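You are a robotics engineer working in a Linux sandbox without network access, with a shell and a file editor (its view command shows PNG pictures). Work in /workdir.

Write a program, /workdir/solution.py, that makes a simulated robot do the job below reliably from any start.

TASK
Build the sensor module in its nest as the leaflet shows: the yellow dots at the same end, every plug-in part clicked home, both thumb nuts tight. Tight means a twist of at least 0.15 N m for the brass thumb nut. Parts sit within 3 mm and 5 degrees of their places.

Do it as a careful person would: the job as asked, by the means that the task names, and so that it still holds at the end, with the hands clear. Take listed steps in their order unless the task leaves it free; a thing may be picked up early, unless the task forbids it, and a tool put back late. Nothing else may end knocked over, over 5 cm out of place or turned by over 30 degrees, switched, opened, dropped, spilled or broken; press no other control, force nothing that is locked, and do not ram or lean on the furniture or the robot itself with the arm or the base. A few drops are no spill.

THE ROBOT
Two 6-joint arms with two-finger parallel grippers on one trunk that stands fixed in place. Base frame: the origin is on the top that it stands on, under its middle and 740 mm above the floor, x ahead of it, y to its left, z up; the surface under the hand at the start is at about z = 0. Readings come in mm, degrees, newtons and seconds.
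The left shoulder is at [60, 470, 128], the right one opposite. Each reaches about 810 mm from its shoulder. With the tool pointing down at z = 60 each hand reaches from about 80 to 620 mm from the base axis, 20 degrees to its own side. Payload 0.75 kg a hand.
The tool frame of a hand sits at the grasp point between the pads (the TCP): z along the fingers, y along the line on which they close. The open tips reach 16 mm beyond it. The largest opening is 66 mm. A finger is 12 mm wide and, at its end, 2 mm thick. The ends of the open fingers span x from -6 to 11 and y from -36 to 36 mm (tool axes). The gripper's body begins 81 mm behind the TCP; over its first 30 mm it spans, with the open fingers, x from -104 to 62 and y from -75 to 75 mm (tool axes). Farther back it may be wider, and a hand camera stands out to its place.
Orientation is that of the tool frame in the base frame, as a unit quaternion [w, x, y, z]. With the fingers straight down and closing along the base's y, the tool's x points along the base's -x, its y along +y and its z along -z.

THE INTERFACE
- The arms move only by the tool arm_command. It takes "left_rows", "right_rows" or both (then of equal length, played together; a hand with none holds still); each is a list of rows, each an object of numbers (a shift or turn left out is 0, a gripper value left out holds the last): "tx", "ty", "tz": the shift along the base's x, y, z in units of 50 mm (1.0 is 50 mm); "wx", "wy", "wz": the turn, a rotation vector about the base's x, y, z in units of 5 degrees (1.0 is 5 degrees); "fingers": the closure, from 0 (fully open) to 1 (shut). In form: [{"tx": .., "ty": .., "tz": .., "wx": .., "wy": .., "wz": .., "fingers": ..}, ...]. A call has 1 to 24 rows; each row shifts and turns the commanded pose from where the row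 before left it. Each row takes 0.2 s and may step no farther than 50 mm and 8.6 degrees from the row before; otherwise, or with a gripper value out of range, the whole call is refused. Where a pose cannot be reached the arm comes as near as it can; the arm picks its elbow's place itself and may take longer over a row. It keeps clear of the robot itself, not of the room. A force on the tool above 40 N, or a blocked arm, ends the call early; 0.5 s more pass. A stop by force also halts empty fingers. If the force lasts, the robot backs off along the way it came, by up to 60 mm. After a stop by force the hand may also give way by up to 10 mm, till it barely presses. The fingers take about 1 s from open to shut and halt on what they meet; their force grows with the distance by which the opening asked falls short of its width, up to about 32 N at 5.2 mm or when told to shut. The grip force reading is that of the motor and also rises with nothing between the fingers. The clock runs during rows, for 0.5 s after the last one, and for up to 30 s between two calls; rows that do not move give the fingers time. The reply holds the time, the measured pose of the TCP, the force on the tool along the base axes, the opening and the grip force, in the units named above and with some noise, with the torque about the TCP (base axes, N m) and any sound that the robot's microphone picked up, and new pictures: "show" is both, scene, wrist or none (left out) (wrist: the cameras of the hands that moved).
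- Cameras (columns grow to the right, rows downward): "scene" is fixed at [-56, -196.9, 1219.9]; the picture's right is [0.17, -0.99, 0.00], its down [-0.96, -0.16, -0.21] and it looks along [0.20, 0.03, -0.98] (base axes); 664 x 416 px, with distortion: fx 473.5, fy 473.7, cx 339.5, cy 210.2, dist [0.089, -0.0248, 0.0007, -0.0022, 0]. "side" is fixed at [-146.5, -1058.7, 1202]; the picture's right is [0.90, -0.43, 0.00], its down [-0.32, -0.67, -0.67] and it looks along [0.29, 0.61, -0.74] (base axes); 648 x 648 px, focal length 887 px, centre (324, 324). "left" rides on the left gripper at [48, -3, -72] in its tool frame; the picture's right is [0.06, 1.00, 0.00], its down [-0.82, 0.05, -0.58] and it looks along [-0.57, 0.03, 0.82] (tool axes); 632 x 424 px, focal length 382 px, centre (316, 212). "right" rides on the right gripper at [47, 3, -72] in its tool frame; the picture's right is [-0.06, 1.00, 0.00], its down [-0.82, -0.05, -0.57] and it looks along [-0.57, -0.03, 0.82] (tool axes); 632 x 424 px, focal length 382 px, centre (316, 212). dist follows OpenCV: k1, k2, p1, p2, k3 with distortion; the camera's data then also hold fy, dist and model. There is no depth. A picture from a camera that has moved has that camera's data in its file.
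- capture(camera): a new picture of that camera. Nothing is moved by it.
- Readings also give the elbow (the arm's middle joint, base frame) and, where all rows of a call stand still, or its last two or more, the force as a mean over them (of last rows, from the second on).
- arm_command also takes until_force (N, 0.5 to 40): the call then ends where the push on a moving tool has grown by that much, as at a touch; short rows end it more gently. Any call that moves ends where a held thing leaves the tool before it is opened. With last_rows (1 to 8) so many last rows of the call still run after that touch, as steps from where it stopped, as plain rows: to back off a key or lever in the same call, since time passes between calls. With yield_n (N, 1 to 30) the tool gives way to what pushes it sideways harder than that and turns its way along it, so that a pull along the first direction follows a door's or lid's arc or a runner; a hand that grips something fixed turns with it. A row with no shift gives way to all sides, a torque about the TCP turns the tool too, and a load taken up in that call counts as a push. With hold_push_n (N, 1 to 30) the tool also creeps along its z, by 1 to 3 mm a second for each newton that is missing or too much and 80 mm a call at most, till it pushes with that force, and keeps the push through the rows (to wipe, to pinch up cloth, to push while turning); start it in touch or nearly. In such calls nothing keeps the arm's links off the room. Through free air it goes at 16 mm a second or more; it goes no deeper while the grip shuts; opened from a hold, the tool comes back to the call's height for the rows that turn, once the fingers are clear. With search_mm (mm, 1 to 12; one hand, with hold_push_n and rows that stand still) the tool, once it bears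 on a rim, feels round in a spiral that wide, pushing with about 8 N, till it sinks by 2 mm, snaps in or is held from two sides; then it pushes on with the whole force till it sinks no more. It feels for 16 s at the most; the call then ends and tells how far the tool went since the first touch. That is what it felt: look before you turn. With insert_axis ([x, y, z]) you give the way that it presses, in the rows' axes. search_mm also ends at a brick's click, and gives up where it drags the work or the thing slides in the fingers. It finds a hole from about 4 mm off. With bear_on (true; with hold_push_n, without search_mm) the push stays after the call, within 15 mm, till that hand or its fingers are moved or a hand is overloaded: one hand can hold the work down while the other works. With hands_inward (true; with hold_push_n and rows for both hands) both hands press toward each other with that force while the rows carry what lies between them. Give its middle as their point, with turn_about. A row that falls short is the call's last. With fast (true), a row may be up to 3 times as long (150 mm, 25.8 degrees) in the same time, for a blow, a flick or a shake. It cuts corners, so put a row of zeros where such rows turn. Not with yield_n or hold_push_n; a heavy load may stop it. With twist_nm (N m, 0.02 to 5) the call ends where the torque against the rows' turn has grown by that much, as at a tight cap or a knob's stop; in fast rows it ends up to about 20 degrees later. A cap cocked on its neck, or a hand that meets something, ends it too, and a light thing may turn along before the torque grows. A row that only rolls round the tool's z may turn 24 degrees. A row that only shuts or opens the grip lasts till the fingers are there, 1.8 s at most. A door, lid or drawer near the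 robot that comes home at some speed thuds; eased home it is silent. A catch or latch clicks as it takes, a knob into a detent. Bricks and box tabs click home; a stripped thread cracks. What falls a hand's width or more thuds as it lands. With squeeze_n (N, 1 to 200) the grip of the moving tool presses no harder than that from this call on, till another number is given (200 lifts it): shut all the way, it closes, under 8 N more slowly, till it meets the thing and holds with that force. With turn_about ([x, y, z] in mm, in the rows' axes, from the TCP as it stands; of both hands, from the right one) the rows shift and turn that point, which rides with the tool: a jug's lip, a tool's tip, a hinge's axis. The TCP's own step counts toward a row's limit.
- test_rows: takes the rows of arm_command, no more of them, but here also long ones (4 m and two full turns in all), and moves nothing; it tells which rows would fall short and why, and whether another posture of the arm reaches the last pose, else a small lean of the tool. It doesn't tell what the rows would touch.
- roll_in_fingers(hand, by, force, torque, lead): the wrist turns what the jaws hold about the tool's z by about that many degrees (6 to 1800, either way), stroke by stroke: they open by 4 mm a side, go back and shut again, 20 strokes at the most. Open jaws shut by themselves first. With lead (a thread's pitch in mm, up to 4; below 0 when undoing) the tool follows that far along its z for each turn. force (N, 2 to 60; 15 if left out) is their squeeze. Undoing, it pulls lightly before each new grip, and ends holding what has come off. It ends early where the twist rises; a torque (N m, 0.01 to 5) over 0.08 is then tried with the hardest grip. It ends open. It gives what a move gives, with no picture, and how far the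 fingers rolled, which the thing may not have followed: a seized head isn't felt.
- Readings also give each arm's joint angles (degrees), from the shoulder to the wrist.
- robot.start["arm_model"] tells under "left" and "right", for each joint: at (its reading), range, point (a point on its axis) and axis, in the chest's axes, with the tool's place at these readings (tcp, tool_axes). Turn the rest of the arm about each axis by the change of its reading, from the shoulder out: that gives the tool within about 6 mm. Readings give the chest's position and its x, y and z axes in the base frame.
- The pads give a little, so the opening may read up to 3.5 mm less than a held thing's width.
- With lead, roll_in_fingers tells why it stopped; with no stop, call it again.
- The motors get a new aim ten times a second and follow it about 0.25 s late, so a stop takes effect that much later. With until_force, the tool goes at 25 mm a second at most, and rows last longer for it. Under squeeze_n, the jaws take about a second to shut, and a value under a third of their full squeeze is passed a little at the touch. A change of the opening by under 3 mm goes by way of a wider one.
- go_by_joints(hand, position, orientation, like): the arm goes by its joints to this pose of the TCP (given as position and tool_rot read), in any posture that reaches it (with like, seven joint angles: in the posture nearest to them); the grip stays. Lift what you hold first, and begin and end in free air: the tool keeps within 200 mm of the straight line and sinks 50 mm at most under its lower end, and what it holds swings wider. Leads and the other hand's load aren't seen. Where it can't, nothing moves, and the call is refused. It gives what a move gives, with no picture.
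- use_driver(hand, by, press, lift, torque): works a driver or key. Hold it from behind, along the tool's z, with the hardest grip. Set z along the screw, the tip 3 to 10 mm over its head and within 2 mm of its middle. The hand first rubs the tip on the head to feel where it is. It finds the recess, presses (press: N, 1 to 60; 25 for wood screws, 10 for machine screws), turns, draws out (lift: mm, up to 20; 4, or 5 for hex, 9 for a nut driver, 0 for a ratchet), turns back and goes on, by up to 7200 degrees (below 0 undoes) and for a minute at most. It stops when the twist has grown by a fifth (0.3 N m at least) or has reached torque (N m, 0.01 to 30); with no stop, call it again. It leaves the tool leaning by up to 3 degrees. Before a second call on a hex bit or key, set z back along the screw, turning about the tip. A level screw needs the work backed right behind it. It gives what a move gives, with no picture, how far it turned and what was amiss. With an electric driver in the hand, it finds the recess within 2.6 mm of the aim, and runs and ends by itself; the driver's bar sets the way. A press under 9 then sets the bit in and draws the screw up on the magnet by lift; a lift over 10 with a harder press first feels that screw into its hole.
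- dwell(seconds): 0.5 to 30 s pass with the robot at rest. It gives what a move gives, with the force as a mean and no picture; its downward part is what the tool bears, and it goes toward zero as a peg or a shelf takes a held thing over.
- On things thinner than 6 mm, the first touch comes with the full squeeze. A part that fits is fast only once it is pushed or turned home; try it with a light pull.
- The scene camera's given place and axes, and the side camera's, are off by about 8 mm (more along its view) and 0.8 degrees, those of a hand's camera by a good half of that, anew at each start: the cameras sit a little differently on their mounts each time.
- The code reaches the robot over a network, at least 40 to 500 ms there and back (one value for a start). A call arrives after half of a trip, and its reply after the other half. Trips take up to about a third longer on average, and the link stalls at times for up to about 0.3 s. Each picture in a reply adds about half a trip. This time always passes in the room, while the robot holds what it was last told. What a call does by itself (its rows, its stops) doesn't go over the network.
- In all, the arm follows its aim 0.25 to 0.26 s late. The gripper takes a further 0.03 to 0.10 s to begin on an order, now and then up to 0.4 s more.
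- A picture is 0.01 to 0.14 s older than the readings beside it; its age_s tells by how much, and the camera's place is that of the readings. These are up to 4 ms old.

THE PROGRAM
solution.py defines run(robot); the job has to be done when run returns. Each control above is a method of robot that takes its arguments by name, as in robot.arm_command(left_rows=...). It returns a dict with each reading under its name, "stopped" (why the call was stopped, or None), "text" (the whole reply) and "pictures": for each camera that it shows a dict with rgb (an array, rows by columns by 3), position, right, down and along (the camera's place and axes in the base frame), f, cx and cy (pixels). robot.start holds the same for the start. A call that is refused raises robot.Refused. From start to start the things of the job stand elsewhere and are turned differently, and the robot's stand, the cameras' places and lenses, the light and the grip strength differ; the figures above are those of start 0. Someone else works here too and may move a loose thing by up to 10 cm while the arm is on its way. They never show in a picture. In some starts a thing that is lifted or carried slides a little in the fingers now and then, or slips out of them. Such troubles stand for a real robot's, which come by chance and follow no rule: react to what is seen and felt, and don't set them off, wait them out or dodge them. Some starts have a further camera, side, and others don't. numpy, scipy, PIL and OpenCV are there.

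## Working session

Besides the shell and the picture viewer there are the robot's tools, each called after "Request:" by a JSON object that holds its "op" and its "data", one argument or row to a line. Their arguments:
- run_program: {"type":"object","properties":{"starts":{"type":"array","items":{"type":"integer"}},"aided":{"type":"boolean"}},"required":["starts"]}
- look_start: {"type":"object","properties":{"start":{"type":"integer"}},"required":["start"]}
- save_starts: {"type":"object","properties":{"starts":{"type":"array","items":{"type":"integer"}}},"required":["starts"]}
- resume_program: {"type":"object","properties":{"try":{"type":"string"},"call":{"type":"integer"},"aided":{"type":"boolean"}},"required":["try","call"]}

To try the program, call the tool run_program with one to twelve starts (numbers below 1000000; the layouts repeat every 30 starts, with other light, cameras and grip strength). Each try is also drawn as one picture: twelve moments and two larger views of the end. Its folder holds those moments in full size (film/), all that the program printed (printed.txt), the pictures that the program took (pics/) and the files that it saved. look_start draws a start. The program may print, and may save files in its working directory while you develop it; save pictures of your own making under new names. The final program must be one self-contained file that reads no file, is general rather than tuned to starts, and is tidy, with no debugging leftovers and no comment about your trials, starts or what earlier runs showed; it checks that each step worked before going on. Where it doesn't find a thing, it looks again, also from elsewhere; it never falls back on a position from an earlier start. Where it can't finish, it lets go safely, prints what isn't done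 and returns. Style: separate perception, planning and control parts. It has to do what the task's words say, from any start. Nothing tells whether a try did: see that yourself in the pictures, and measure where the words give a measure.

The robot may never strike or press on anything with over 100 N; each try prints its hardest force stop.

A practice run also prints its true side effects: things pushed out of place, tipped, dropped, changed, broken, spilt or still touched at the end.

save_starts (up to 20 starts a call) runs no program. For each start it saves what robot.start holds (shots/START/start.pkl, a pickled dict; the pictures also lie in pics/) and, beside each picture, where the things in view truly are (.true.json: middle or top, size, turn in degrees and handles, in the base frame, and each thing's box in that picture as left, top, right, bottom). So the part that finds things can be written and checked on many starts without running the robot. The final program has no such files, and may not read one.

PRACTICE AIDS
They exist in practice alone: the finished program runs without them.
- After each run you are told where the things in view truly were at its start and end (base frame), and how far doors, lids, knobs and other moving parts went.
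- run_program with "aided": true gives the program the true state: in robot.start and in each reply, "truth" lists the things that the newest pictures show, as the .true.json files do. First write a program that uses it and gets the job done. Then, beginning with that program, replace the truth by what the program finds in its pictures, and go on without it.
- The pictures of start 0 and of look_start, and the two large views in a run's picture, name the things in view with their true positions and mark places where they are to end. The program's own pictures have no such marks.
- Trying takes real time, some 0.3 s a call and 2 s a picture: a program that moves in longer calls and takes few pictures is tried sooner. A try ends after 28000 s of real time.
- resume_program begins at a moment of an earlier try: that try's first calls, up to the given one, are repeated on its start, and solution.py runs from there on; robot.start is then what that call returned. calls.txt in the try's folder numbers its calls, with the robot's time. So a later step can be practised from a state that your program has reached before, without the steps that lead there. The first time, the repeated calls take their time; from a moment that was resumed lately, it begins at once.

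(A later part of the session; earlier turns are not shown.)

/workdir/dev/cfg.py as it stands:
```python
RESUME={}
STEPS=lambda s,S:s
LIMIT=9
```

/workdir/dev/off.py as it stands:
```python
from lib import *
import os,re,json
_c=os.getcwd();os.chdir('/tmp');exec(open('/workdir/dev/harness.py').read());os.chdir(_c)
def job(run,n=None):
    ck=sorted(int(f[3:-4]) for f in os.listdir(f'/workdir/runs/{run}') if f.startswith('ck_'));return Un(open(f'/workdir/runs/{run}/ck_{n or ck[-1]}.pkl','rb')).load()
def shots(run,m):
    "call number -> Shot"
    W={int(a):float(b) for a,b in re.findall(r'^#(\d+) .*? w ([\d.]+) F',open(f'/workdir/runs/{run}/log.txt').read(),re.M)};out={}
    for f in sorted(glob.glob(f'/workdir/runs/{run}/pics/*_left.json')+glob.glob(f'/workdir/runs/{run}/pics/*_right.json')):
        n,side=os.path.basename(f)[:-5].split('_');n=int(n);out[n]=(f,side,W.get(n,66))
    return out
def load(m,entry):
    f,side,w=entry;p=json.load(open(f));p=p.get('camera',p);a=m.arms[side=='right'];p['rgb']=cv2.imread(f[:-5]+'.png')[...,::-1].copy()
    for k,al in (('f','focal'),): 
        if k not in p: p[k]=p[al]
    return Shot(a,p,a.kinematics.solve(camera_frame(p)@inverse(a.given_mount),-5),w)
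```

```bash
cd /workdir; cat src/d3* src/e1*
```

```text
# =============================================================================
# Planning: grasps, and regrasps by way of the bench
# =============================================================================

NUT_WIDTH = 24.0
# for each kind: the axis along which the fingers close, the width there and the point between the pads
GRIPS = {"spacer": [(Y, 12.0, (0, 0, 8.6))], "nut": [(Y, NUT_WIDTH, (0, 0, 12.0))],
         "board": [(Y, 29.0, (-9.5, 0, PCB + 5.9))], "cover": [(Y, 57.2, (0, 0, 42))],
         "plug": [(Y, 28.0, (0, 0, 16)), (X, 13.0, (0, 0, 16))],
         "relay": [(Y, 28.0, (0, 0, 21)), (X, 13.9, (0, 0, 21))],
         "fuse": [(Y, 26.0, (0, 0, 17)), (X, 8.7, (0, 0, 17))],
         **{kind: [(Y, 27.7, (0, 0, 22)), (X, 6.7, (0, 0, 25))] for kind in CARD_COLOURS}}
ANGLES = np.array([base + more for base in (0, 90, 180, 270) for more in (-48, -30, -20, -10, 0, 10, 20, 30, -42, -36, 36)])
MARGIN_COST = {0: 7.0, 2: 2.5, 4: 1.0, 6: 0.7, 7: 0.4, 11: 0.1, 14: 0.0, 16: 0.0}


@dataclass
class Hold:
    """A way for an arm to hold a part that has a given pose."""
    arm: object
    key: tuple
    tool: np.ndarray
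    width: float
    opening: float
    cost: float


@functools.lru_cache(maxsize=None)
def grasps(kind):
    """All poses of the tool in a part's frame, each with its name and the width that it grips."""
    found = []
    for (number, (axis, width, point)), angle in itertools.product(enumerate(GRIPS[kind]), ANGLES):
        along = turn(axis * angle) @ -Z
        rotation = np.stack([np.cross(axis, along), axis, along], 1)
        found.append(((number, angle), pose(point - rotation @ PAD, rotation), width))
    return found


def likenesses(kind, frame):
    """The poses of a part that can't be told from this one."""
    if kind == "board":
        return [frame]
    if kind not in ROUND:
        return [frame, frame @ flat_pose(0, 0, 0, 180)]
    level = frame @ flat_pose(0, 0, 0, heading(frame[2, :2]))
    frames = [level @ flat_pose(0, 0, 0, yaw) for yaw in range(0, 360, 20 if abs(frame[2, 2]) > 0.9 else 180)]
    if kind == "spacer":
        frames += [other @ pose(Z * SPACER_HEIGHT, turn(Y * 180)) for other in frames]
    return frames


def nearest_likeness(kind, goal, frame):
    """Of the poses that look like the goal, the one turned most like the frame."""
    best = max(likenesses(kind, goal), key=lambda other: np.sum(other[:3, :3] * frame[:3, :3]))
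    return best @ flat_pose(0, 0, 0, heading(frame[:3, 0] @ best[:3, :3])) if kind in ROUND else best


def pinched(kind, grasp):
    """A part's pose in the tool frame after the closing fingers have centred it."""
    across = grasp[1, :3]
    face = across * [1, 1, 0] if kind in ROUND else across * (np.abs(across) == np.abs(across).max())
    point = np.array(GRIPS[kind][0][2], float)
    return pose(apply(grasp, point) * [1, 0, 1], grasp[:3, :3] @ swing(face, across)) @ pose(-point)


def rising(tool):
    """The direction nearest to the vertical in which the open fingers can leave a part."""
    return unit(Z - tool[:3, 1] * tool[2, 1])


def assess(arm, tool, width, terrain):
    """The best opening for a grasp and how awkward that grasp is, or None if it can't be made."""
    postures = []
    for height in (0, 32):
        postures.append(arm.kinematics.solve(shifted(tool, rising(tool) * height)))
        if postures[-1] is None:
            return None
    options = []
    for spare, doubt in ((14, 0.0), (7, 0.8)):
        opening = min(width + spare, OPEN)
        room = terrain.room(tool, width, opening)
        if room >= 0:
            options.append((MARGIN_COST[room] + doubt, opening))
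        if room >= 7:
            break
    if not options:
        return None
    cost, opening = min(options)
    strain = max(1 - min(map(arm.kinematics.room, postures)) / 12, 0)
    return opening, cost + 2 * strain + (angle_between(tool[:3, 2], -Z) / 25) ** 2


def settled(tool, width, terrain):
    """A grasp raised just so far that the fingertips stay off what the part rests on."""
    tips = apply(tool, finger_points(width, width + 7))
    tips = tips[tips[:, 2] < tips[:, 2].min() + 6]
    return shifted(tool, Z * max((terrain.heights(tips)[0] + 1.0 - tips[:, 2]).max(), 0))


def holds(arms, thing, terrain, seated=False):
    """The best hold of each arm for each grasp of a part; when seated, only grasps that can put it in."""
    most_tilt = 32 if seated and thing.kind != "fuse" else 51
    best = {}
    for frame in likenesses(thing.kind, thing.frame):
        for name, grasp, width in grasps(thing.kind):
            tool = frame @ grasp
            if -tool[2, 2] < np.cos(np.radians(most_tilt)) or abs(tool[2, 1]) > 0.7 or (seated and name[0] > 0):
                continue
            raised = settled(tool, width, terrain)
            lift = raised[2, 3] - tool[2, 3]
            if lift > (1.0 if seated else 5.0):
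                continue
            for arm in arms:
                verdict, key = assess(arm, raised, width, terrain), (arm.side, *name)
                if verdict and (key not in best or verdict[1] + 0.1 * lift < best[key].cost):
                    best[key] = Hold(arm, key, raised, width, verdict[0], verdict[1] + 0.1 * lift)
    return best


def screwing_pose(arms, nut, outward):
    """An arm and the upright pose of its tool from which it can turn a seated nut both ways."""
    options = []
    for arm, yaw in itertools.product(arms, (0, 180)):
        tool = pose(nut * [1, 1, 0] + Z * (NUT_SEAT + 24.5), turn(Z * (heading(outward) + yaw)) @ turn(X * 180))
        joints = arm.kinematics.solve(tool)
        if joints is not None and abs(joints[5]) < 135:
            options.append((yaw / 180 + 2 * max(1 - arm.kinematics.room(joints) / 12, 0) + 0.5 * arms.index(arm), arm, tool))
    if not options:
        raise Setback("no hand can turn the nut")
    return min(options, key=lambda option: option[0])[1:]


def link(takes, gives):
    """The cheapest pair of holds with the same grasp: cost, hold to take and hold to give."""
    pairs = [(takes[key].cost + gives[key].cost, takes[key], gives[key]) for key in takes if key in gives]
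    return min(pairs, key=lambda pair: pair[0], default=(np.inf, None, None))


@dataclass
class Move:
    """One carry of a part: how it is taken, how it is let go, and its pose then."""
    take: Hold
    give: Hold
    goal: np.ndarray
    final: bool


def plan_move(arms, kind, takes, seat, terrain, spots, straight=True):
    """The next carry on a part's way to its seat: straight there, or to the bench for a better grasp."""
    seats = holds(arms, Thing(kind, seat), terrain, seated=True)
    cost, take, give = link(takes, seats) if straight else (np.inf, None, None)
    plans = [(cost, Move(take, give, seat, True))]
    stages = []
    turns = [entry for entry in resting_turns(kind) if entry[2] < 3]
    for level, rests in enumerate((turns[:1], turns[1:]) if kind not in LARGE else (turns[:1],)):
        if min(plan[0] for plan in plans) < 5 + 14 * level + 4 * (kind == "fuse"):
            break
        for (rotation, period, _), spot in itertools.product(rests, spots):
            for yaw in range(0, 360 if kind == "board" else period, 30):
                frame = resting(kind, turn(Z * yaw) @ rotation, *spot, 0.0)
                if terrain.heights(spanned(Thing(kind, frame)))[3].max() == 0:
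                    gives = holds(arms, Thing(kind, frame), terrain)
                    stages.append((link(gives, seats)[0] + 4, gives, frame))
        useful = sorted(stages, key=lambda stage: stage[0])[:30]
        for rest, gives, frame in stages:
            rest = min([rest] + [link(gives, onward)[0] + 4 + later for later, onward, _ in useful])
            cost, take, give = link(takes, gives)
            plans.append((cost + rest, Move(take, give, frame, False)))
    cost, move = min(plans, key=lambda plan: plan[0])
    if not np.isfinite(cost):
        raise Setback(f"no grasp brings the {kind} to its place")
    return move


def spanned(thing):
    """Points all over a thing's underside."""
    low, high = thing.solid.low, thing.solid.high
    return np.vstack([thing.corners, apply(thing.frame, face_points(low, [high[0], *low[1:]], [low[0], high[1], low[2]], 8))])


def free_spots(bench, terrain, count=4):
    """Bare places on the bench, with the most room around them, that lie apart from each other."""
    step = int(Mosaic.CELL)
    bare = ndimage.binary_closing(bench.bare, np.ones((3, 3))) & (terrain.layers[0, ::step, ::step] == 0)
    room = ndimage.distance_transform_edt(bare) * step
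    places = np.stack(np.indices(room.shape), -1) * step + AREA_LOW
    reaches = np.array([np.linalg.norm(places - shoulder[:2], axis=2) for shoulder in bench.shoulders])
    room[(reaches.min(0) < 250) | (reaches.min(0) > 540) | (places[..., 0] < 60) | (places[..., 0] > 480)] = 0
    spots = []
    for number in range(count):
        liking = np.minimum(room, 70) - 0.02 * np.abs(reaches.min(0) - 380)
        liking -= 0.5 * (reaches.max(0) - 560).clip(0) if number < 2 else 0.1 * (reaches[0] - 480).clip(0)
        cell = np.unravel_index(np.where(room > 28, liking, -np.inf).argmax(), room.shape)
        if room[cell] > 28:
            spots.append(places[cell])
            room[np.linalg.norm(places - places[cell], axis=2) < 110] = 0
    return spots


@dataclass
class Seat:
    """Where a part belongs: its pose on the thing that takes it, and how far above that they first meet."""
    kind: str
    on: str
    frame: np.ndarray
    entry: float


def leaflet_steps():
    """The seats in the leaflet's order; of two like parts, the one that is harder to get at comes first."""
    sockets = {kind: [Seat(kind, "board", pose((x, 0, SOCKET_TOP - NOSE)), NOSE) for other, x, *_ in SOCKETS if other == kind]
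               for kind, *_ in SOCKETS}
    return [*(Seat("spacer", "housing", pose((x, y, HOUSING_TOP)), POST_TOP - HOUSING_TOP) for x, y in POSTS),
            Seat("board", "housing", pose(Z * (HOUSING_TOP + SPACER_HEIGHT)), POST_TOP - HOUSING_TOP - SPACER_HEIGHT),
            *(sockets[kind][0] for kind in (*CARD_COLOURS, "relay")), *sockets["fuse"][::-1], *sockets["plug"],
            Seat("cover", "housing", pose(Z * HOUSING_TOP), STUD_TOP - HOUSING_TOP),
            *(Seat("nut", "module", pose((x, 0, THREAD_TOP)), STUD_TOP - THREAD_TOP) for x in STUDS)]
# =============================================================================
# Control: one arm
# =============================================================================

ROW_KEYS, ROW_UNITS = ("tx", "ty", "tz", "wx", "wy", "wz"), np.array([50.0, 50, 50, 5, 5, 5])
STILL = {"tx": 0.0}


def fingers_row(opening):
    return {"fingers": 1 - min(opening, OPEN) / OPEN}


def rotation_of(quaternion):
    return Rotation.from_quat(np.roll(quaternion, -1)).as_matrix()


class Arm:
    """Moves an arm by its true joint angles, making up for its sag and its joints' friction."""

    SAG = np.array([0, -0.16, -0.095, -0.8, -0.8, 0])
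    SAG_BASE = np.array([0, -0.27, 0, 0, 0, 0])
    FRICTION = np.array([0.15, 0.3, 0.35, 0.13, 0.18, 0.15])
    FRICTION_UNDER_LOAD = np.array([0, 0.11, 0, 0, 0, 0])
    STIFFNESS = np.array([0.75, 4.6, 4.0, 0.18, 0.65, 0.18])

    def __init__(self, robot, side):
        self.robot, self.side = robot, side
        self.kinematics = Kinematics(robot.start, side)
        self.offsets, self.bias = np.zeros(6), np.zeros(6)
        self.command, self.gain, self.heard = None, np.ones(3, np.float32), ""
        self.take(robot.start)
        self.given_mount = self.mount = inverse(self.read_pose()) @ camera_frame(self.reply["pictures"][side])

    def take(self, reply):
        """Keeps a reply's readings; the tool's place is read more finely than the joints are."""
        self.reply, self.width = reply, reply[self.side + "_width"]
        joints = np.array(reply[self.side + "_joint angles"])[JOINTS]
        levers = self.kinematics.jacobian(joints)[:3]
        miss = reply[self.side + "_position"] - self.kinematics.forward(joints)[:3, 3]
        self.reading = joints + levers.T @ np.linalg.solve(levers @ levers.T + 3 * np.eye(3), miss)

    def read_pose(self):
        return pose(self.reply[self.side + "_position"], rotation_of(self.reply[self.side + "_tool_rot"]))

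    @property
    def joints(self):
        return self.reading + self.offsets

    @property
    def tool(self):
        return self.kinematics.forward(self.joints)

    def solve(self, tool):
        joints = self.kinematics.solve(tool, reserve=0.0)
        if joints is None:
            raise Setback(f"the {self.side} arm can't reach {tool[:3, 3].round()}")
        return joints

    def shot(self):
        """The newest picture of the hand's camera."""
        if self.side not in (self.reply.get("pictures") or {}):
            self.play([STILL], look=True)
        return Shot(self, self.reply["pictures"][self.side], self.reading, self.width)

    def anchor(self):
        """Gives the arm a commanded pose that is known here; the hand must be in free air."""
        command = self.aim(self.joints, 0)
        target = self.kinematics.forward(command)
        orientation = np.roll(Rotation.from_matrix(target[:3, :3]).as_quat(), 1)
        self.take(self.robot.go_by_joints(hand=self.side, position=target[:3, 3].tolist(),
                                          orientation=orientation.tolist(), like=self.reply[self.side + "_joint angles"]))
        self.command, self.bias = command, np.zeros(6)

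    def aim(self, joints, ways, force=None):
        """The command that brings the joints there, moving the given ways and exerting a force."""
        weight = self.kinematics.weight(joints)
        command = joints - self.offsets + self.bias + self.SAG_BASE + self.SAG * weight
        if force is not None:
            torques = np.degrees(self.kinematics.jacobian(joints)[:3].T @ force) / 1000
            command = command + torques / self.STIFFNESS
        return command + ways * (self.FRICTION + self.FRICTION_UNDER_LOAD * np.abs(weight))

    def rows_to(self, commands, stride):
        rows, last = [], self.command
        for command in commands:
            for count in itertools.count(1):
                frames = [self.kinematics.forward(joints) for joints in np.linspace(last, command, count + 1)]
                steps = [difference(after, before) for before, after in zip(frames, frames[1:])]
                if all(norm(step[:3]) <= stride and norm(step[3:]) <= 8.4 for step in steps):
                    break
            rows += [dict(zip(ROW_KEYS, (step / ROW_UNITS).tolist())) for step in steps]
            last = command
        return rows

    def play(self, rows, look=False, **options):
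        """Plays rows and notes what is heard meanwhile."""
        for first in range(0, len(rows), 24):
            show = "wrist" if look and first + 24 >= len(rows) else "none"
            self.take(self.robot.arm_command(**{self.side + "_rows": rows[first:first + 24]}, show=show, **options))
            self.heard += "".join(line for line in self.reply["text"].splitlines() if line.startswith("heard"))
            if self.reply["stopped"] or "out of reach" in self.reply["text"]:
                self.command = None
                raise Setback(f"the {self.side} arm stopped: {self.reply['stopped'] or 'out of reach'}")

    def send(self, commands, opening=None, stride=48.0, rest=0, **options):
        rows = self.rows_to(commands, stride) + [STILL] * rest
        if opening is not None:
            rows[0] = {**rows[0], **fingers_row(opening)}
        self.command = commands[-1]
        self.play(rows, **options)

    def travel(self, path, **options):
        """Follows a path of joint angles."""
        self.bias = np.zeros(6)
        ways = np.sign(np.diff([self.joints, *path], axis=0))
        self.send([self.aim(joints, way) for joints, way in zip(path, ways)], **options)

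    def step(self, target, force=None, free=True, **options):
        """A short, exact move: joints that are there already get their command midway in their friction."""
        joints = self.solve(target)
        ways = np.sign(joints - self.joints) * (np.abs(joints - self.joints) > 0.03)
        middle = (self.joints + joints) / 2
        self.send([self.aim(middle, ways, force), self.aim(joints, ways, force)], **options)
        self.bias += 0.5 * free * np.abs(ways) * (joints - self.joints).clip(-0.5, 0.5)

    def trace(self, stations, **options):
        """Leads the tool through poses, a row for each, pressing down with the force given for each."""
        path = [self.joints] + [self.solve(tool) for tool, _ in stations]
        ways, commands = np.zeros(6), []
        for before, joints, (_, force) in zip(path, path[1:], stations):
            ways = np.where(np.abs(joints - before) > 0.03, np.sign(joints - before), ways)
            commands.append(self.aim(joints, ways, -Z * force))
        self.send(commands, **options)

    def roll_rows(self, angle, stride=23.5):
        """Rows that turn the hand about its own axis and nothing else."""
        count = int(abs(angle) / stride) + 1
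        axis = self.kinematics.forward(self.reading if self.command is None else self.command)[:3, 2]
        if self.command is not None:
            self.command = self.command + np.r_[np.zeros(5), angle * self.kinematics.signs[5]]
        return [dict(zip(ROW_KEYS[3:], (axis * angle / count / ROW_UNITS[3:]).tolist()))] * count

    def rewind_rows(self, tool, angle):
        """Rows that centre the hand on a pose anew and roll it to an angle from there."""
        joints = self.solve(tool)
        command = self.aim(joints, 0.5 * np.sign(joints - self.joints))
        roll, command[5] = (command[5] - self.command[5]) * self.kinematics.signs[5], self.command[5]
        rows, self.command = self.rows_to([command], 48.0), command
        return rows + self.roll_rows(roll + angle)

    def wring(self, angle, torque):
        """Turns the hand slowly about its own axis; tells whether the torque against it grew by so much."""
        try:
            self.play(self.roll_rows(angle, 6.0), twist_nm=torque)
        except Setback:
            if "torque grew" not in self.reply["text"]:
                raise
            return True
        return False

    def grip(self, opening, **options):
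        self.play([fingers_row(opening)], **options)
```

```bash
cd /workdir; cat src/f1* src/f2*
```

```text
# =============================================================================
# Control: moving over the bench and looking at it
# =============================================================================

NOTHING = np.zeros((0, 3))
# the camera's distance from the waist, its bearing (outward is positive), its height and the tool's lean
PARKED = (210, 25, 380, -10)
SWEEP = ((150, 40, 380, -16), (250, 22, 385, -12), (250, -8, 385, -12), (150, -22, 380, -16),
         (270, -38, 380, -12), (290, -66, 375, -12), (150, -85, 380, -16))


def stance(arm, radius, bearing, height, lean):
    shoulder = arm.kinematics.shoulder
    bearing *= np.sign(shoulder[1])
    rotation = tool_down(bearing, lean)
    eye = shoulder * [1, 1, 0] + radius * turn(Z * bearing)[:, 0] + height * Z
    return arm.solve(pose(eye - rotation @ arm.given_mount[:3, 3], rotation))


class Mover:
    """Leads one arm at a time over the bench while the other waits out of the way."""

    def __init__(self, robot):
        self.robot = robot
        self.arms = [Arm(robot, side) for side in ("left", "right")]
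        self.bench = Bench(self.arms)
        self.active = None

    def terrain(self, *without):
        return Terrain(self.bench.without(*without), self.bench.clutter)

    def use(self, arm):
        """Makes this the working arm."""
        if self.active is not None and self.active is not arm:
            self.fly(self.active, stance(self.active, *PARKED))
        self.active = arm

    def fly(self, arm, joints, then=(), terrain=None, carried=NOTHING, **options):
        """Lifts the hand and takes it by a free way to a raised posture, and on from there."""
        if arm.command is None:
            arm.anchor()
        raised = overhead(arm.kinematics, arm.tool, carried)
        path = [raised] * 2 if arm.kinematics.forward(raised)[2, 3] > arm.tool[2, 3] + 3 else []
        path += route(arm.kinematics, raised, joints, terrain or self.terrain(), carried)
        arm.travel(path + list(then), **options)

    def hover(self, arm, tool, carried=NOTHING, **options):
        """Brings the hand down to a pose from straight above it."""
        self.use(arm)
        above = overhead(arm.kinematics, tool, carried, 15.0)
        self.fly(arm, above, [above, arm.solve(tool)], carried=carried, **options)

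    def look_at(self, target, distance, arms=None, **wishes):
        """A picture of a place by the first of the arms that can look at it, or None."""
        terrain = self.terrain()
        arms = arms or sorted(self.arms, key=lambda arm: norm(target - arm.kinematics.shoulder) - 120 * (arm is self.active))
        for arm in arms:
            joints = viewpoint(arm, np.asarray(target, float), distance, terrain, **wishes)
            if joints is not None:
                self.use(arm)
                self.fly(arm, joints, terrain=terrain, opening=OPEN, rest=1, look=True)
                return arm.shot()
        return None

    def sweep(self, arm, more=0):
        """Pictures of an arm's side of the bench from high above."""
        shots = []
        self.use(arm)
        self.fly(arm, stance(arm, *PARKED), opening=OPEN)
        for radius, bearing, height, lean in SWEEP:
            arm.travel([stance(arm, radius, bearing + more, height, lean)], rest=1, look=True)
            shots.append(arm.shot())
        return shots

    def survey(self):
        """Gets to know the cameras, the joints' zeros and where everything lies."""
        for arm in self.arms:
            arm.anchor()
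            arm.travel([stance(arm, *PARKED)])
        shots = []
        for arm in self.arms:
            shots += self.sweep(arm)
            calibrate_camera(arm, shots[-len(SWEEP):])
        views = [shot.view() for shot in shots]
        fit, view = find_large("nest", views)
        if fit.support < 0.3:
            raise Setback("the nest wasn't found")
        calibration = Calibration(self.arms)
        calibration.add(shots[views.index(view)], fit)
        calibration.solve()
        self.calibrate(calibration, shots)
        views = [shot.view() for shot in shots]
        for kind in ("tray", "board", "cover"):
            self.bench.note_large(kind, views)
        self.bench.note_ground(views)
        self.bench.note_parts(views)

    def calibrate(self, calibration, shots):
        """Adds views of the nest, with the wrists turned this way and that."""
        def take_in(shot):
            view, nest = shot.view(), Thing("nest", calibration.nest)
            if angle_between(view.eye - nest.middle, Z) < 48 and coverage(view, nest) > 0.5:
                fit = locate(view, nest, reach=90)
                if fit.support > 0.45:
                    calibration.add(shot, fit)
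                    calibration.solve()

        for shot in shots:
            take_in(shot)
        for arm in self.arms[::-1]:
            near_end = np.sign((arm.kinematics.shoulder - calibration.nest[:3, 3]) @ calibration.nest[:3, 0])
            for along, distance, spin in ((40, 330, 0), (0, 300, 90), (50, 290, -90)):
                shot = self.look_at(apply(calibration.nest, (near_end * along, 0, 20)), distance, [arm], spin=spin)
                if shot is not None:
                    take_in(shot)
                    shots.append(shot)
        self.bench.fixtures.append(Thing("plate", calibration.nest))
        self.bench.built.append(Thing("housing", calibration.nest))

    def inspect(self, thing):
        """Looks at a loose thing from near by; returns it as it is found there, or None."""
        shot = self.look_at(thing.middle, 330 if thing.kind in LARGE else 230)
        self.bench.loose.remove(thing)
        if shot is None:
            return None
        view = shot.view()
        if thing.kind in LARGE:
            fit = locate(view, thing, self.bench.things, 40, (8, 8, 5, 4, 4, 5) if thing.kind == "board" else RESTING)
            self.bench.loose += [thing.at(fit.frame)] if fit.support > 0.35 else []
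        for tray in self.bench.of_kind("tray"):
            if tray.distance(thing.middle)[0] < 40:
                fit = fit_thing(view, tray, (4, 4, 0.3, 0.1, 0.1, 2), self.bench.things, reaches=(16, 8, 4))
                tray.frame = levelled(fit.frame) if fit.support > 0.3 else tray.frame
        self.bench.note_parts([view])
        same = [other for other in self.bench.of_kind(thing.kind) if norm(other.middle - thing.middle) < 25]
        if not same and thing.kind not in LARGE and not any(other.distance(thing.middle)[0] < 3 for other in self.bench.loose):
            fit = fit_thing(view, thing, LEANING, self.bench.things)
            same = [thing.at(fit.frame)] if fit.support > 0.45 else []
            self.bench.loose += same
        return min(same, key=lambda other: norm(other.middle - thing.middle), default=None)

    def look_around(self, kind, place):
        """Looks for a thing that has left a place; tells whether one more of its kind is known now."""
        known, views = len(self.bench.of_kind(kind)), []
        for spin in (0, 90, -90):
            shot = self.look_at(place * [1, 1, 0], 390, spin=spin)
            if shot is not None:
                views.append(shot.view())
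                if kind in LARGE:
                    self.bench.note_large(kind, views)
                self.bench.note_parts(views[-1:])
            if len(self.bench.of_kind(kind)) > known:
                return True
        return False

    def look_everywhere(self, more):
        """Forgets the loose things and finds them anew."""
        arms = sorted(self.arms, key=lambda arm: arm is not self.active)
        views = [shot.view() for arm in arms for shot in self.sweep(arm, more)]
        self.bench.loose = self.bench.of_kind("tray")
        for kind in ("tray", "board", "cover"):
            if self.bench.built_in(kind) is None:
                self.bench.note_large(kind, views)
        self.bench.note_parts(views)

    def find(self, kind, awkward=()):
        """A loose thing of a kind, freshly seen from near by; those at awkward places are left for last."""
        def reluctance(thing):
            return thing.doubt + min(thing.seen_from, 1000) / 2000 + sum(norm(thing.middle - place) < 15 for place in awkward)

        for more in (8, -8, None):
            for _ in range(6):
                if not self.bench.of_kind(kind):
                    break
                thing = min(self.bench.of_kind(kind), key=reluctance)
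                found = self.inspect(thing)
                if found is not None:
                    return found
                self.look_around(kind, thing.middle)
            if more is not None:
                self.look_everywhere(more)
        raise LookupError(f"no {kind} is to be seen")
# =============================================================================
# Control: taking parts, carrying them and putting them down
# =============================================================================

class Handler(Mover):
    """Handles one part at a time; `grasp` is the pose of the held part in the tool frame."""

    def __init__(self, robot):
        super().__init__(robot)
        self.held = self.hold = self.grasp = None

    def reach(self, arm, target, tolerance=0.4, tries=3):
        """Steps to a pose until the readings show it; height counts less than the sideways miss."""
        for _ in range(tries):
            arm.step(target)
            miss = difference(target, arm.tool)
            if norm(miss[:3] * [1, 1, 0.4]) < tolerance and norm(miss[3:]) < 1.5 * tolerance:
                break

    def take(self, thing, hold):
        """Grips a thing and lifts it."""
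        arm, way = hold.arm, rising(hold.tool)
        tips = apply(hold.tool, finger_points(hold.width, hold.opening))[:, 2].min()
        top = apply(thing.frame, GRIPS[thing.kind][0][2])[2] + 5 if thing.kind in LARGE else thing.corners[:, 2].max()
        height = max(top, tips + 10) + 10 + 10 * (thing.kind == "cover") - tips
        self.hover(arm, shifted(hold.tool, way * height), opening=hold.opening, rest=1, look=True)
        fit = refit(arm.shot().view(), thing, self.bench.without(thing))
        if fit.support < 0.3:
            raise Setback(f"the {thing.kind} isn't where it was seen")
        if thing.kind != "cover" or norm(thing.at(fit.frame).middle - thing.middle) > 4:
            frame = nearest_likeness(thing.kind, fit.frame, thing.frame)
            hold, thing.frame = replace(hold, tool=frame @ inverse(thing.frame) @ hold.tool), frame
        tool = settled(hold.tool, hold.width, self.terrain(thing))
        self.reach(arm, shifted(tool, way * (height - 6)), 0.8, 2)
        self.reach(arm, tool, 0.7, 2)
        arm.grip(0.0)
        if not hold.width - 4.5 < arm.width < hold.width + 2:
            raise Setback(f"the fingers closed to {arm.width:.0f} mm on the {thing.kind}")
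        self.held, self.hold, self.grasp = thing, hold, pinched(thing.kind, inverse(arm.tool) @ thing.frame)
        self.bench.loose.remove(thing)
        thing.light = 1.0 if thing.kind in LARGE else 0.65
        arm.travel([arm.solve(shifted(tool, way * 30))], stride=12, rest=1, look=True)
        self.check_grasp(arm.shot())

    def still_holding(self):
        return self.hold.arm.width > self.hold.width - 4.5

    def check_grasp(self, shot):
        """Measures how the part sits in the fingers."""
        thing, tool = self.held, shot.tool
        thing.frame = tool @ self.grasp
        fit = fit_in_hand(shot.view(), thing, tool, self.bench.things) if self.still_holding() else Fit(tool)
        if fit.support < 0.2:
            raise Setback(f"the {thing.kind} has slipped")
        self.grasp, thing.frame = inverse(tool) @ fit.frame, fit.frame

    def tool_for(self, goal, like):
        """The tool's pose, near a planned one, that gives the held part a pose."""
        return nearest_likeness(self.held.kind, goal, like @ self.grasp) @ inverse(self.grasp)

    def load(self):
        """Points on the held part, in the tool frame."""
        return apply(self.grasp, spanned(Thing(self.held.kind, np.eye(4))))

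    def carry(self, arm, tool):
        """Takes the held part to a pose of the tool and looks."""
        self.hover(arm, tool, self.load(), rest=1, look=True)
        return arm.shot()

    def let_go(self, arm, opening):
        """Opens the fingers and lifts them off."""
        thing, self.held = self.held, None
        thing.frame, thing.light = arm.tool @ self.grasp, 1.0
        self.bench.loose.append(thing)
        arm.grip(opening)
        arm.travel([arm.solve(shifted(arm.tool, rising(arm.tool) * 28))], stride=12, rest=1, look=True)
        return thing

    def tool_on_bench(self, move):
        """The tool's pose that rests the held part on the bench, as nearly in the planned way as the hand can."""
        planned, wanted = move.give.tool, self.tool_for(move.goal, move.give.tool)
        step = difference(wanted, planned)
        tool = stepped(planned, step * min(15 / (norm(step[3:]) + 1e-6), 1))
        lowest = min(apply(tool, self.load())[:, 2].min(),
                     apply(tool, finger_points(move.give.width, move.give.opening))[:, 2].min() - 0.5)
        return shifted(tool, -Z * lowest)

    def put_down(self, move, checked=True):
        """Stands the held part on the bench."""
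        arm = move.give.arm
        shot = self.carry(arm, shifted(self.tool_on_bench(move), Z * 22))
        if checked:
            self.check_grasp(shot)
        tool = self.tool_on_bench(move)
        self.reach(arm, shifted(tool, Z * 4), 0.8, 2)
        arm.step(shifted(tool, -Z * 1.5), free=False)
        thing = self.let_go(arm, move.give.opening)
        thing.frame = nearest_likeness(thing.kind, move.goal, thing.frame)
        return thing

    def free_hand(self):
        """After a setback: lets go of what isn't held properly, notes what has fallen, and lifts the hand."""
        arm = self.active
        if self.held is not None and not self.still_holding():
            thing, self.held = self.held, None
            place = apply(arm.tool @ self.grasp, thing.solid.middle)
            thing.frame, thing.light = shifted(thing.frame, (place - thing.middle) * [1, 1, 0]), 1.0
            thing.frame = shifted(thing.frame, -Z * thing.corners[:, 2].min())
            self.bench.loose.append(thing)
        if self.held is None and arm.width < OPEN - 5:
            arm.grip(arm.width + 8)
        if arm.command is None:
            with contextlib.suppress(Setback):
                arm.play([{"tz": 0.3}] * int(np.clip((150 - arm.tool[2, 3]) / 15, 1, 5)))
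            arm.anchor()
```

```bash
cd /workdir; cat src/f3* src/g_*; cat dev/harness.py dev/spy.py dev/drive.py dev/rec.py
```

```text
# =============================================================================
# Control: putting parts in their seats
# =============================================================================

TIGHT = 0.15
LONG_STROKE, SHORT_STROKE, STROKES_TO_SEAT = 64.0, 40.0, 36
# where to try for a seat, from the place that the picture gives: along and across the module
TRIALS = ((0, 0), (0, 0), (1.5, 0), (-1.5, 0), (0, 1.5), (0, -1.5), (3, 0), (-3, 0))


def height_over(arm, home):
    return arm.tool[2, 3] - home[2, 3]


def plumb(arm, home, height):
    """The pose at a height over `home`, but sideways where the tool is now."""
    return shifted(home, (arm.tool - home)[:3, 3] * [1, 1, 0] + Z * height)


class Fitter(Handler):
    """Puts the held part in its seat; `home` is always the tool's pose with the part seated."""

    def sight(self, shot, seat):
        """The pose of a seat as it shows in a picture."""
        base = self.bench.built_in(seat.on)
        others = [*self.bench.things, *[self.held] * (self.held is not None)]
        pivot = pose((base.frame @ seat.frame)[:3, 3])
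        fit = fit_thing(shot.view(), base, (2, 2, 1, 0.4, 0.4, 0.6), others, pivot, (16, 8, 4))
        if fit.support < 0.2:
            raise Setback(f"the place of the {seat.kind} isn't seen")
        return fit.frame @ seat.frame

    def line_up(self, move, seat):
        """Brings the held part over its seat and finds `home` from there. The cover hides its own seat."""
        arm, hover = move.give.arm, seat.entry + (36 if seat.kind == "nut" else 12)
        shot = self.carry(arm, shifted(self.tool_for(move.goal, move.give.tool), Z * hover))
        self.check_grasp(shot)
        move.goal = move.goal if seat.kind == "cover" else self.sight(shot, seat)
        home = self.tool_for(move.goal, arm.tool)
        astray = difference(home, move.give.tool)
        if norm(astray[3:]) > 20 or astray[2] < -4 \
                or self.terrain().room(shifted(home, Z * 2), move.give.width, move.give.width + 4) < 0:
            raise Setback(f"the {seat.kind} has shifted too far in the fingers")
        return home

    def enter(self, arm, home, seat, aside):
        """Lowers the part at a place; where it bears on a rim, rubs it lightly in a spiral. Tells if it went in."""
        aim = shifted(home, self.bench.built_in(seat.on).frame[:3, :2] @ aside)
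        plugged = seat.on == "board"
        deep, inside = max(seat.entry - 9, 0 if plugged else -1), seat.entry - (2.8 if plugged else 4.8)
        self.reach(arm, shifted(aim, Z * (seat.entry + 2.5)))
        arm.trace([(shifted(aim, Z * height), 0) for height in np.linspace(seat.entry, deep, 4)])
        if height_over(arm, home) > inside:
            centre, radius = plumb(arm, home, height_over(arm, home) - 1.5), 2.2 if plugged else 3.0
            spiral = [shifted(centre, radius * min(0.3 + k / 10, 1) * turn(Z * 45 * k)[:, 0]) for k in range(17)]
            arm.trace([(tool, 1.0) for tool in [*spiral, centre]] + [(plumb(arm, home, deep), 0)] * 2)
        return height_over(arm, home) < inside + 1.0 * plugged

    def press(self, arm, home):
        """Presses the part in its socket harder and harder; tells if it was heard to snap home."""
        start = plumb(arm, home, 0)
        for force in (4, 7, 10, 13, 17):
            if "snap" in arm.heard or force > 7 and height_over(arm, home) > 3.8:
                break
            tool = shifted(start, Z * (height_over(arm, home) - 1.5))
            arm.trace([(tool, force - 1.5), (tool, force)])
        leaning = norm((arm.tool - start)[:2, 3]) > 2.2
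        arm.step(arm.tool, free=False)
        if "snap" in arm.heard and leaning:
            arm.grip(self.hold.width + 6)
            arm.step(start, free=False)
            arm.grip(0.0)
            arm.trace([(shifted(arm.tool, -Z), 4), (shifted(arm.tool, -Z), 8)])
            arm.step(arm.tool, free=False)
        return "snap" in arm.heard

    def lower(self, arm, home):
        """Slides the part down its posts or studs; tells if it got to their foot."""
        for _ in range(4):
            arm.trace([(plumb(arm, home, height), 0) for height in np.linspace(height_over(arm, home), -2, 4)[1:]])
            if height_over(arm, home) < 2.5:
                return True
        return False

    def install(self, move, seat):
        """Seats the held part, lets go and makes sure that it is there."""
        arm = move.give.arm
        home = self.line_up(move, seat)
        for aside in TRIALS:
            arm.heard = ""
            entered = self.enter(arm, home, seat, aside) or "snap" in arm.heard
            if not self.still_holding():
                raise Setback(f"the {seat.kind} has slipped")
            if entered and (self.press(arm, home) if seat.on == "board" else self.lower(arm, home)):
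                break
            if seat.on == "board" and height_over(arm, home) < 0.5 and norm((arm.tool - home)[:2, 3]) < 2.5:
                break
            arm.travel([arm.solve(plumb(arm, home, seat.entry + 8))], stride=8, rest=1, look=True)
            self.check_grasp(arm.shot())
            home = self.tool_for(move.goal, home)
        else:
            raise Setback(f"the {seat.kind} doesn't go in")
        thing = self.let_go(arm, move.give.opening)
        self.confirm(arm.shot(), thing, nearest_likeness(thing.kind, move.goal, thing.frame), seat)

    def confirm(self, shot, thing, goal, seat):
        """Counts a part as built in if a picture shows it in its seat."""
        fit = fit_thing(shot.view(), thing.at(goal), (2, 2, 1, 1.5, 1.5, 2), self.bench.without(thing))
        miss = difference(fit.frame @ pose(thing.solid.middle), goal @ pose(thing.solid.middle))
        if fit.support < 0.27 or norm(miss[:2]) > 4 or miss[2] > 3:
            raise Setback(f"the {seat.kind} doesn't sit right")
        self.bench.loose.remove(thing)
        base = self.bench.built_in(seat.on)
        if seat.kind == "cover":
            self.bench.built = [Thing("module", base.frame)]
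        else:
            self.bench.built.append(thing.at(base.frame @ seat.frame))

    def tighten(self, seat):
        """Runs a nut down its stud in light strokes, then turns it with a full grip until its twist stops the hand."""
        module = self.bench.built_in(seat.on).frame
        place = (module @ seat.frame)[:3, 3]
        arms = sorted(self.arms, key=lambda arm: arm is not self.active)
        arm, tool = screwing_pose(arms, place, place - module[:3, 3])
        wide, light, full = fingers_row(NUT_WIDTH + 6), fingers_row(NUT_WIDTH - 3.5), fingers_row(0)
        self.hover(arm, shifted(tool, Z * 45), opening=NUT_WIDTH + 10, rest=1, look=True)
        tool = shifted(tool, (self.sight(arm.shot(), seat)[:3, 3] - place) * [1, 1, 0])
        self.reach(arm, shifted(tool, Z * 20), 0.8, 2)
        self.reach(arm, tool, 0.7, 2)
        for _ in range(STROKES_TO_SEAT // 2):
            arm.play([row for _ in range(2) for row in (
                wide, *arm.rewind_rows(tool, -LONG_STROKE / 2), STILL, light, *arm.roll_rows(LONG_STROKE), STILL)])
            if arm.width < NUT_WIDTH - 3.2:
                raise Setback("the fingers lost the nut")
        for _ in range(20):
            arm.play([wide, *arm.rewind_rows(tool @ pose(-2.5 * X), -SHORT_STROKE / 2), STILL, STILL, full])
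            if arm.wring(SHORT_STROKE, TIGHT):
                break
        else:
            raise Setback("the nut doesn't get tight")
        for _ in range(3):
            back = wrapped(heading(arm.tool[:3, 0]) - heading(tool[:3, 0])) - SHORT_STROKE / 2
            arm.play([wide, *arm.roll_rows(back), STILL, STILL, full, *arm.roll_rows(SHORT_STROKE, 12.0), STILL])
        self.free_hand()
        self.bench.built[-1].frame[2, 3] = NUT_SEAT
# =============================================================================
# The job
# =============================================================================

class Job(Fitter):
    def __init__(self, robot):
        super().__init__(robot)
        self.steps = leaflet_steps()

    def plan(self, thing, takes, seat, straight=True):
        terrain = self.terrain(thing)
        goal = self.bench.built_in(seat.on).frame @ seat.frame
        return plan_move(self.arms, thing.kind, takes, goal, terrain, free_spots(self.bench, terrain), straight)

    def bring(self, thing, seat, failed):
        """Brings a part to its seat, by way of the bench where it must be grasped anew."""
        for _ in range(4):
            takes = holds(self.arms, thing, self.terrain(thing))
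            for key, hold in takes.items():
                hold.cost += 2.0 * sum(key[:2] == other[:2] and abs(wrapped(key[2] - other[2])) < 7 for other in failed)
            move = self.plan(thing, takes, seat)
            if move.final and seat.kind == "cover":
                self.hover(move.give.arm, shifted(move.give.tool, Z * 80), opening=OPEN, rest=1, look=True)
                move.goal = self.sight(move.give.arm.shot(), seat)
            failed.append(move.take.key)
            self.take(thing, move.take)
            failed.pop()
            if move.final:
                return self.install(move, seat)
            thing = self.put_down(move)
        raise Setback(f"the {thing.kind} doesn't come to rest as planned")

    def recover(self, seat):
        """Leaves the working hand empty and free; a part that it still holds goes back on the bench."""
        for _ in range(3):
            with contextlib.suppress(Setback, self.robot.Refused):
                self.free_hand()
                if self.held is not None:
                    self.put_down(self.plan(self.held, {self.hold.key: self.hold}, seat, straight=False), checked=False)
                return
        raise LookupError("the hand can't be freed")

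    def fill(self, seat):
        """Does one step of the leaflet, trying again after setbacks."""
        failed, awkward = [], []
        for _ in range(10):
            try:
                thing = self.find(seat.kind, awkward)
                awkward.append(thing.middle)
                return self.bring(thing, seat, failed)
            except (Setback, self.robot.Refused) as setback:
                print(f"{seat.kind}: {setback}")
                self.recover(seat)
        raise LookupError(f"the {seat.kind} can't be put in")

    def fasten(self, seat):
        """Tightens a nut that is on its stud, trying again after setbacks."""
        for _ in range(3):
            try:
                return self.tighten(seat)
            except (Setback, self.robot.Refused) as setback:
                print(f"nut: {setback}")
                self.recover(seat)
        raise LookupError("the nut can't be tightened")

    def build(self):
        self.survey()
        while self.steps:
            self.fill(self.steps[0])
            if self.steps[0].kind == "nut":
                self.fasten(self.steps[0])
            self.steps.pop(0)

    def finish(self):
        """Takes the hands clear of the work."""
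        with contextlib.suppress(Setback, self.robot.Refused):
            self.free_hand()
            self.fly(self.active, stance(self.active, *PARKED), opening=OPEN)


def run(robot):
    job = Job(robot)
    try:
        job.build()
    except (LookupError, Setback) as trouble:
        print(f"Stopped: {trouble}. Not done: {', '.join(seat.kind for seat in job.steps)}.")
    job.finish()
# ---- development harness (not part of the final program)
import pickle,time,os,sys,traceback
np.set_printoptions(suppress=True,linewidth=200,precision=2)
LOG=open('log.txt','w')
def say(*a): print(*a,file=LOG,flush=True)
class Tap:
    def __init__(s,robot,n=0): s._r=robot;s.start=robot.start;s.Refused=robot.Refused;s.n=n;s.last=robot.start
    def __getstate__(s): return {'n':s.n}
    def __setstate__(s,d): s.__dict__.update(d)
    def __getattr__(s,n):
        if n.startswith('_'): raise AttributeError(n)
        f=getattr(s._r,n)
        def g(**k):
            s.n+=1;o=f(**k);s.last=o;side=k.get('hand') or k.get('camera') or ('left' if 'left_rows' in k else 'right')
            if side not in('left','right'): side='left'
            rows=k.get(side+'_rows',[]);extra=' '.join(l for l in o['text'].split('\n') if l and not any(l.startswith(p) for p in('left joints allow','right joints allow','clock','left_','right_','chest','Pict','pict','truth')))[:260]
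            say(f"#{s.n} t{o['clock']:.1f} {n[:6]} {side[0]} r{len(rows)}",{a:b for a,b in k.items() if a not in('left_rows','right_rows','show','hand','position','orientation','like','camera')} or '',np.array(o[side+'_position']).round(1),'w',o[side+'_width'],'F',np.array(o[side+'_contact_force']).round(0),*(['Mz',o[side+'_moment'][2]] if abs(o[side+'_moment'][2])>0 and len(rows)>20 and 'fingers' in rows[0] and len(rows[0])==1 else []),o['stopped'] or '',extra)
            if o.get('pictures'):
                os.makedirs('shots',exist_ok=True);pickle.dump({**o,'pictures':{c:{**p,'rgb':cv2.imencode('.png',p['rgb'])[1]} for c,p in o['pictures'].items()}},open(f'shots/{s.n}.pkl','wb'))
            return o
        return g
NPIC=[0]
def snap(view,things,tag,others=()):
    im=cv2.resize(np.ascontiguousarray(view.rgb.clip(0,255).astype(np.uint8)[...,::-1]),None,fx=2,fy=2,interpolation=cv2.INTER_CUBIC)
    for k,t in enumerate(things):
        for u,v in (outline(view,t,[o for o in list(others)+list(things) if o is not t]).pixels+.5)*2-.5: cv2.circle(im,(int(round(u*4)),int(round(v*4))),5,[(255,0,255),(0,255,255),(0,0,255)][k%3],-1,cv2.LINE_AA,2)
    NPIC[0]+=1;name=f'v{NPIC[0]:03d}_{tag}.jpg'.replace(' ','_');cv2.imwrite(name,np.ascontiguousarray(im[::-1,::-1]),[1,85]);return name
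def fmt(F): return f"{F[:3,3].round(1)} tilt{angle_between(F[:3,2],Z):.1f} yaw{heading(F[:3,0]):.1f}"
class Pk(pickle.Pickler):
    def persistent_id(s,o): return o.__name__ if isinstance(o,type) and globals().get(o.__name__) is o and o.__module__==Tap.__module__ else None
class Un(pickle.Unpickler):
    def persistent_load(s,n): return globals()[n]
def checkpoint(job,tag):
    Pk(open(f'ck_{job.robot.n}.pkl','wb')).dump(job);say('CHECKPOINT',job.robot.n,tag)
def restore(robot,path):
    job=Un(open(path,'rb')).load();tap=job.robot;tap._r=robot;tap.start=tap.last=robot.start;tap.Refused=robot.Refused;return job
def true(job,kind,near):
    T=[t for t in job.robot.last.get('truth',[]) if kind.split()[0] in t['name'] and 'rest' not in t['name'] and 'kit' not in t['name']]
    if T: t=min(T,key=lambda t:norm(np.array(t['centre'])-near));say('  TRUE',t['centre'],'tilt',t['tilt'],'yaw',t['yaw'],t['foot_top_z'])
import resource
T0=time.time();JOB=[None];LIMIT=[4]
def _spy():
    g=globals();ft=g['fit_thing']
    def note(tag,view,thing,f,others,pv):
        d=difference(inverse(pv)@f.frame@inverse(thing.frame)@pv,np.eye(4));name=snap(view,[Thing(thing.kind,f.frame)],tag+'_'+thing.kind,[o for o in others if o is not thing])
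        say('  fit',tag,thing.kind,f'sup{f.support:.2f} n{f.count}',d.round(1),name)
        pickle.dump(dict(n=JOB[0].robot.n,frame=view.frame,thing=(thing.kind,thing.frame,thing.light),others=[(o.kind,o.frame) for o in others if o is not thing],result=f.frame,pivot=pv),open('shots/'+name[:4]+'.fit','wb'))
    def fit_thing(view,thing,spread,others=(),pivot=None,reaches=(12,6,4)):
        f=ft(view,thing,spread,others,pivot,reaches);caller=sys._getframe(1).f_code.co_name
        if caller not in('identify','locate','refit','fit_in_hand'): note(caller,view,thing,f,others,pose(thing.middle) if pivot is None else pivot)
        if caller=='confirm': true(JOB[0],thing.kind,thing.middle)
        return f
    g['fit_thing']=fit_thing;rf=g['refit'];ih=g['fit_in_hand']
    def refit(view,thing,others):
        f=rf(view,thing,others);note('refit',view,thing,f,others,pose(thing.middle));return f
    def fit_in_hand(view,thing,tool,others):
        f=ih(view,thing,tool,others);note('hand',view,thing,f,others,tool@pose(PAD));true(JOB[0],thing.kind,thing.middle);return f
    g['refit']=refit;g['fit_in_hand']=fit_in_hand;st=Arm.step
    def step(s,target,*a,**k): st(s,target,*a,**k);say('     miss',difference(s.tool,target))
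    Arm.step=step;pm=g['plan_move'];tr=Arm.trace;HOME=[np.eye(4)]
    def trace(s,stations,**k): tr(s,stations,**k);say('     miss',difference(s.tool,HOME[0]),'H')
    Arm.trace=trace;en=Fitter.enter
    def enter(s,arm,home,seat,aside): HOME[0]=home;r=en(s,arm,home,seat,aside);say('  ENTER',aside,r,difference(arm.tool,home)[:3].round(1));return r
    Fitter.enter=enter
    def plan_move(*a,**k):
        t=time.process_time();m=pm(*a,**k);say('  plan',m.take.key[0],*map(int,m.take.key[1:]),'final' if m.final else fmt(m.goal),f'cost{m.take.cost:.1f}+{m.give.cost:.1f} open{m.take.opening:.0f},{m.give.opening:.0f} tilt{angle_between(m.take.tool[:3,2],-Z):.0f},{angle_between(m.give.tool[:3,2],-Z):.0f} cpu{time.process_time()-t:.1f}');return m
    g['plan_move']=plan_move;fi=Job.fill;fd=Job.find;ins=Job.inspect;rc=Job.recover
    def fill(s,seat): JOB[0]=s;checkpoint(s,seat.kind);say('=====',seat.kind,f"t{s.robot.last['clock']:.0f} cpu{time.process_time():.0f} real{time.time()-T0:.0f} rss{resource.getrusage(0).ru_maxrss>>10}");NS[1]=0;fi(s,seat)
    def inspect(s,thing):
        r=ins(s,thing);a=s.active
        name=snap(a.shot().view(),[t for t in s.bench.loose if t.kind!='tray' and norm(t.middle-thing.middle)<200],'inspect_'+thing.kind)
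        say('  inspected',thing.kind,r and (fmt(r.frame),round(r.doubt,2)),'was',thing.middle.round(),name);true(s,thing.kind,thing.middle);return r
    NS=[0,0]
    def recover(s,seat):
        say('SETBACK',sys.exc_info()[1]);NS[0]+=1;NS[1]+=1
        rc(s,seat)
        if NS[0]>LIMIT[0]: raise RuntimeError('too many setbacks')
        if NS[1]>=3: raise LookupError('skip')
    Job.fill=fill;Job.inspect=inspect;Job.recover=recover
_spy()
def run(robot):
    S=int(os.getcwd().split('start')[-1]);cfg={};exec(open('/workdir/dev/cfg.py').read(),globals(),cfg)
    if robot.start['clock']>0: m=restore(robot,'/workdir/runs/'+cfg['RESUME'][S]);m.steps=cfg.get('RSTEPS',lambda s,S:s)(m.steps,S);sv=lambda s:None
    else: m=Job(Tap(robot));m.steps=cfg['STEPS'](m.steps,S);sv=Job.survey
    JOB[0]=m;LIMIT[0]=cfg.get('LIMIT',4);Job.survey=lambda s:None
    try:
        sv(m)
        while m.steps:
            try: m.build()
            except LookupError as e:
                say('SKIP',m.steps[0].kind,e);print('SKIP',m.steps[0].kind,e)
                if m.steps.pop(0).kind in('board','cover'): break
        m.finish();say('DONE',f'real{time.time()-T0:.0f}')
    except Exception as e: say(traceback.format_exc());print(repr(e),'left',[s.kind for s in m.steps])
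from off import *
_J={}
def J(run):
    if run not in _J: _J[run]=job(run)
    return _J[run]
def records(run,tag,kind=''):
    "fit records of a run: (name, rec)"
    out=[]
    for f in sorted(glob.glob(f'/workdir/runs/{run}/v*_{tag}_{kind}*.jpg')):
        p=f'/workdir/runs/{run}/shots/'+os.path.basename(f)[:4]+'.fit'
        if os.path.exists(p): r=pickle.load(open(p,'rb'));r['run']=run;r['name']=os.path.basename(f)[:4];out.append(r)
    return out
def reply(run,n):
    while not os.path.exists(f'/workdir/runs/{run}/shots/{n}.pkl'): n-=1
    o=pickle.load(open(f'/workdir/runs/{run}/shots/{n}.pkl','rb'))
    for p in o['pictures'].values(): p['rgb']=cv2.imdecode(p['rgb'],1)
    return o
def shot_of(run,n):
    o=reply(run,n);side=list(o['pictures'])[0];a=J(run).arms[side=='right'];a.take(o);s=a.shot();s.truth=o.get('truth',[]);return s
def parts(r):
    s=shot_of(r['run'],r['n']);k,F,l=r['thing'];return s,Thing(k,F,light=l),[Thing(a,b) for a,b in r['others']]
def over(view,things,others=(),box=(190,165,440,415),z=2):
    im=cv2.resize(np.ascontiguousarray(view.rgb.clip(0,255).astype(np.uint8)[...,::-1]),None,fx=z,fy=z,interpolation=cv2.INTER_CUBIC)
    for k,t in enumerate(things):
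        for u,v in (outline(view,t,others).pixels+.5)*z-.5: cv2.circle(im,(int(round(u*4)),int(round(v*4))),4,[(255,0,255),(0,255,255),(0,0,255)][k%3],-1,cv2.LINE_AA,2)
    im=im[::-1,::-1]
    return np.ascontiguousarray(im if box is None else im[int(box[1]*z):int(box[3]*z),int(box[0]*z):int(box[2]*z)])
def sheet(ims,cols,path='/tmp/m.png',labels=None):
    ims=[i.copy() for i in ims]
    for i,l in zip(ims,labels or []): cv2.putText(i,l,(3,14),0,.45,(0,255,255),1,cv2.LINE_AA)
    ims+= [np.zeros_like(ims[0])]*(-len(ims)%cols)
    cv2.imwrite(path,np.vstack([np.hstack(ims[i:i+cols]) for i in range(0,len(ims),cols)]))
```

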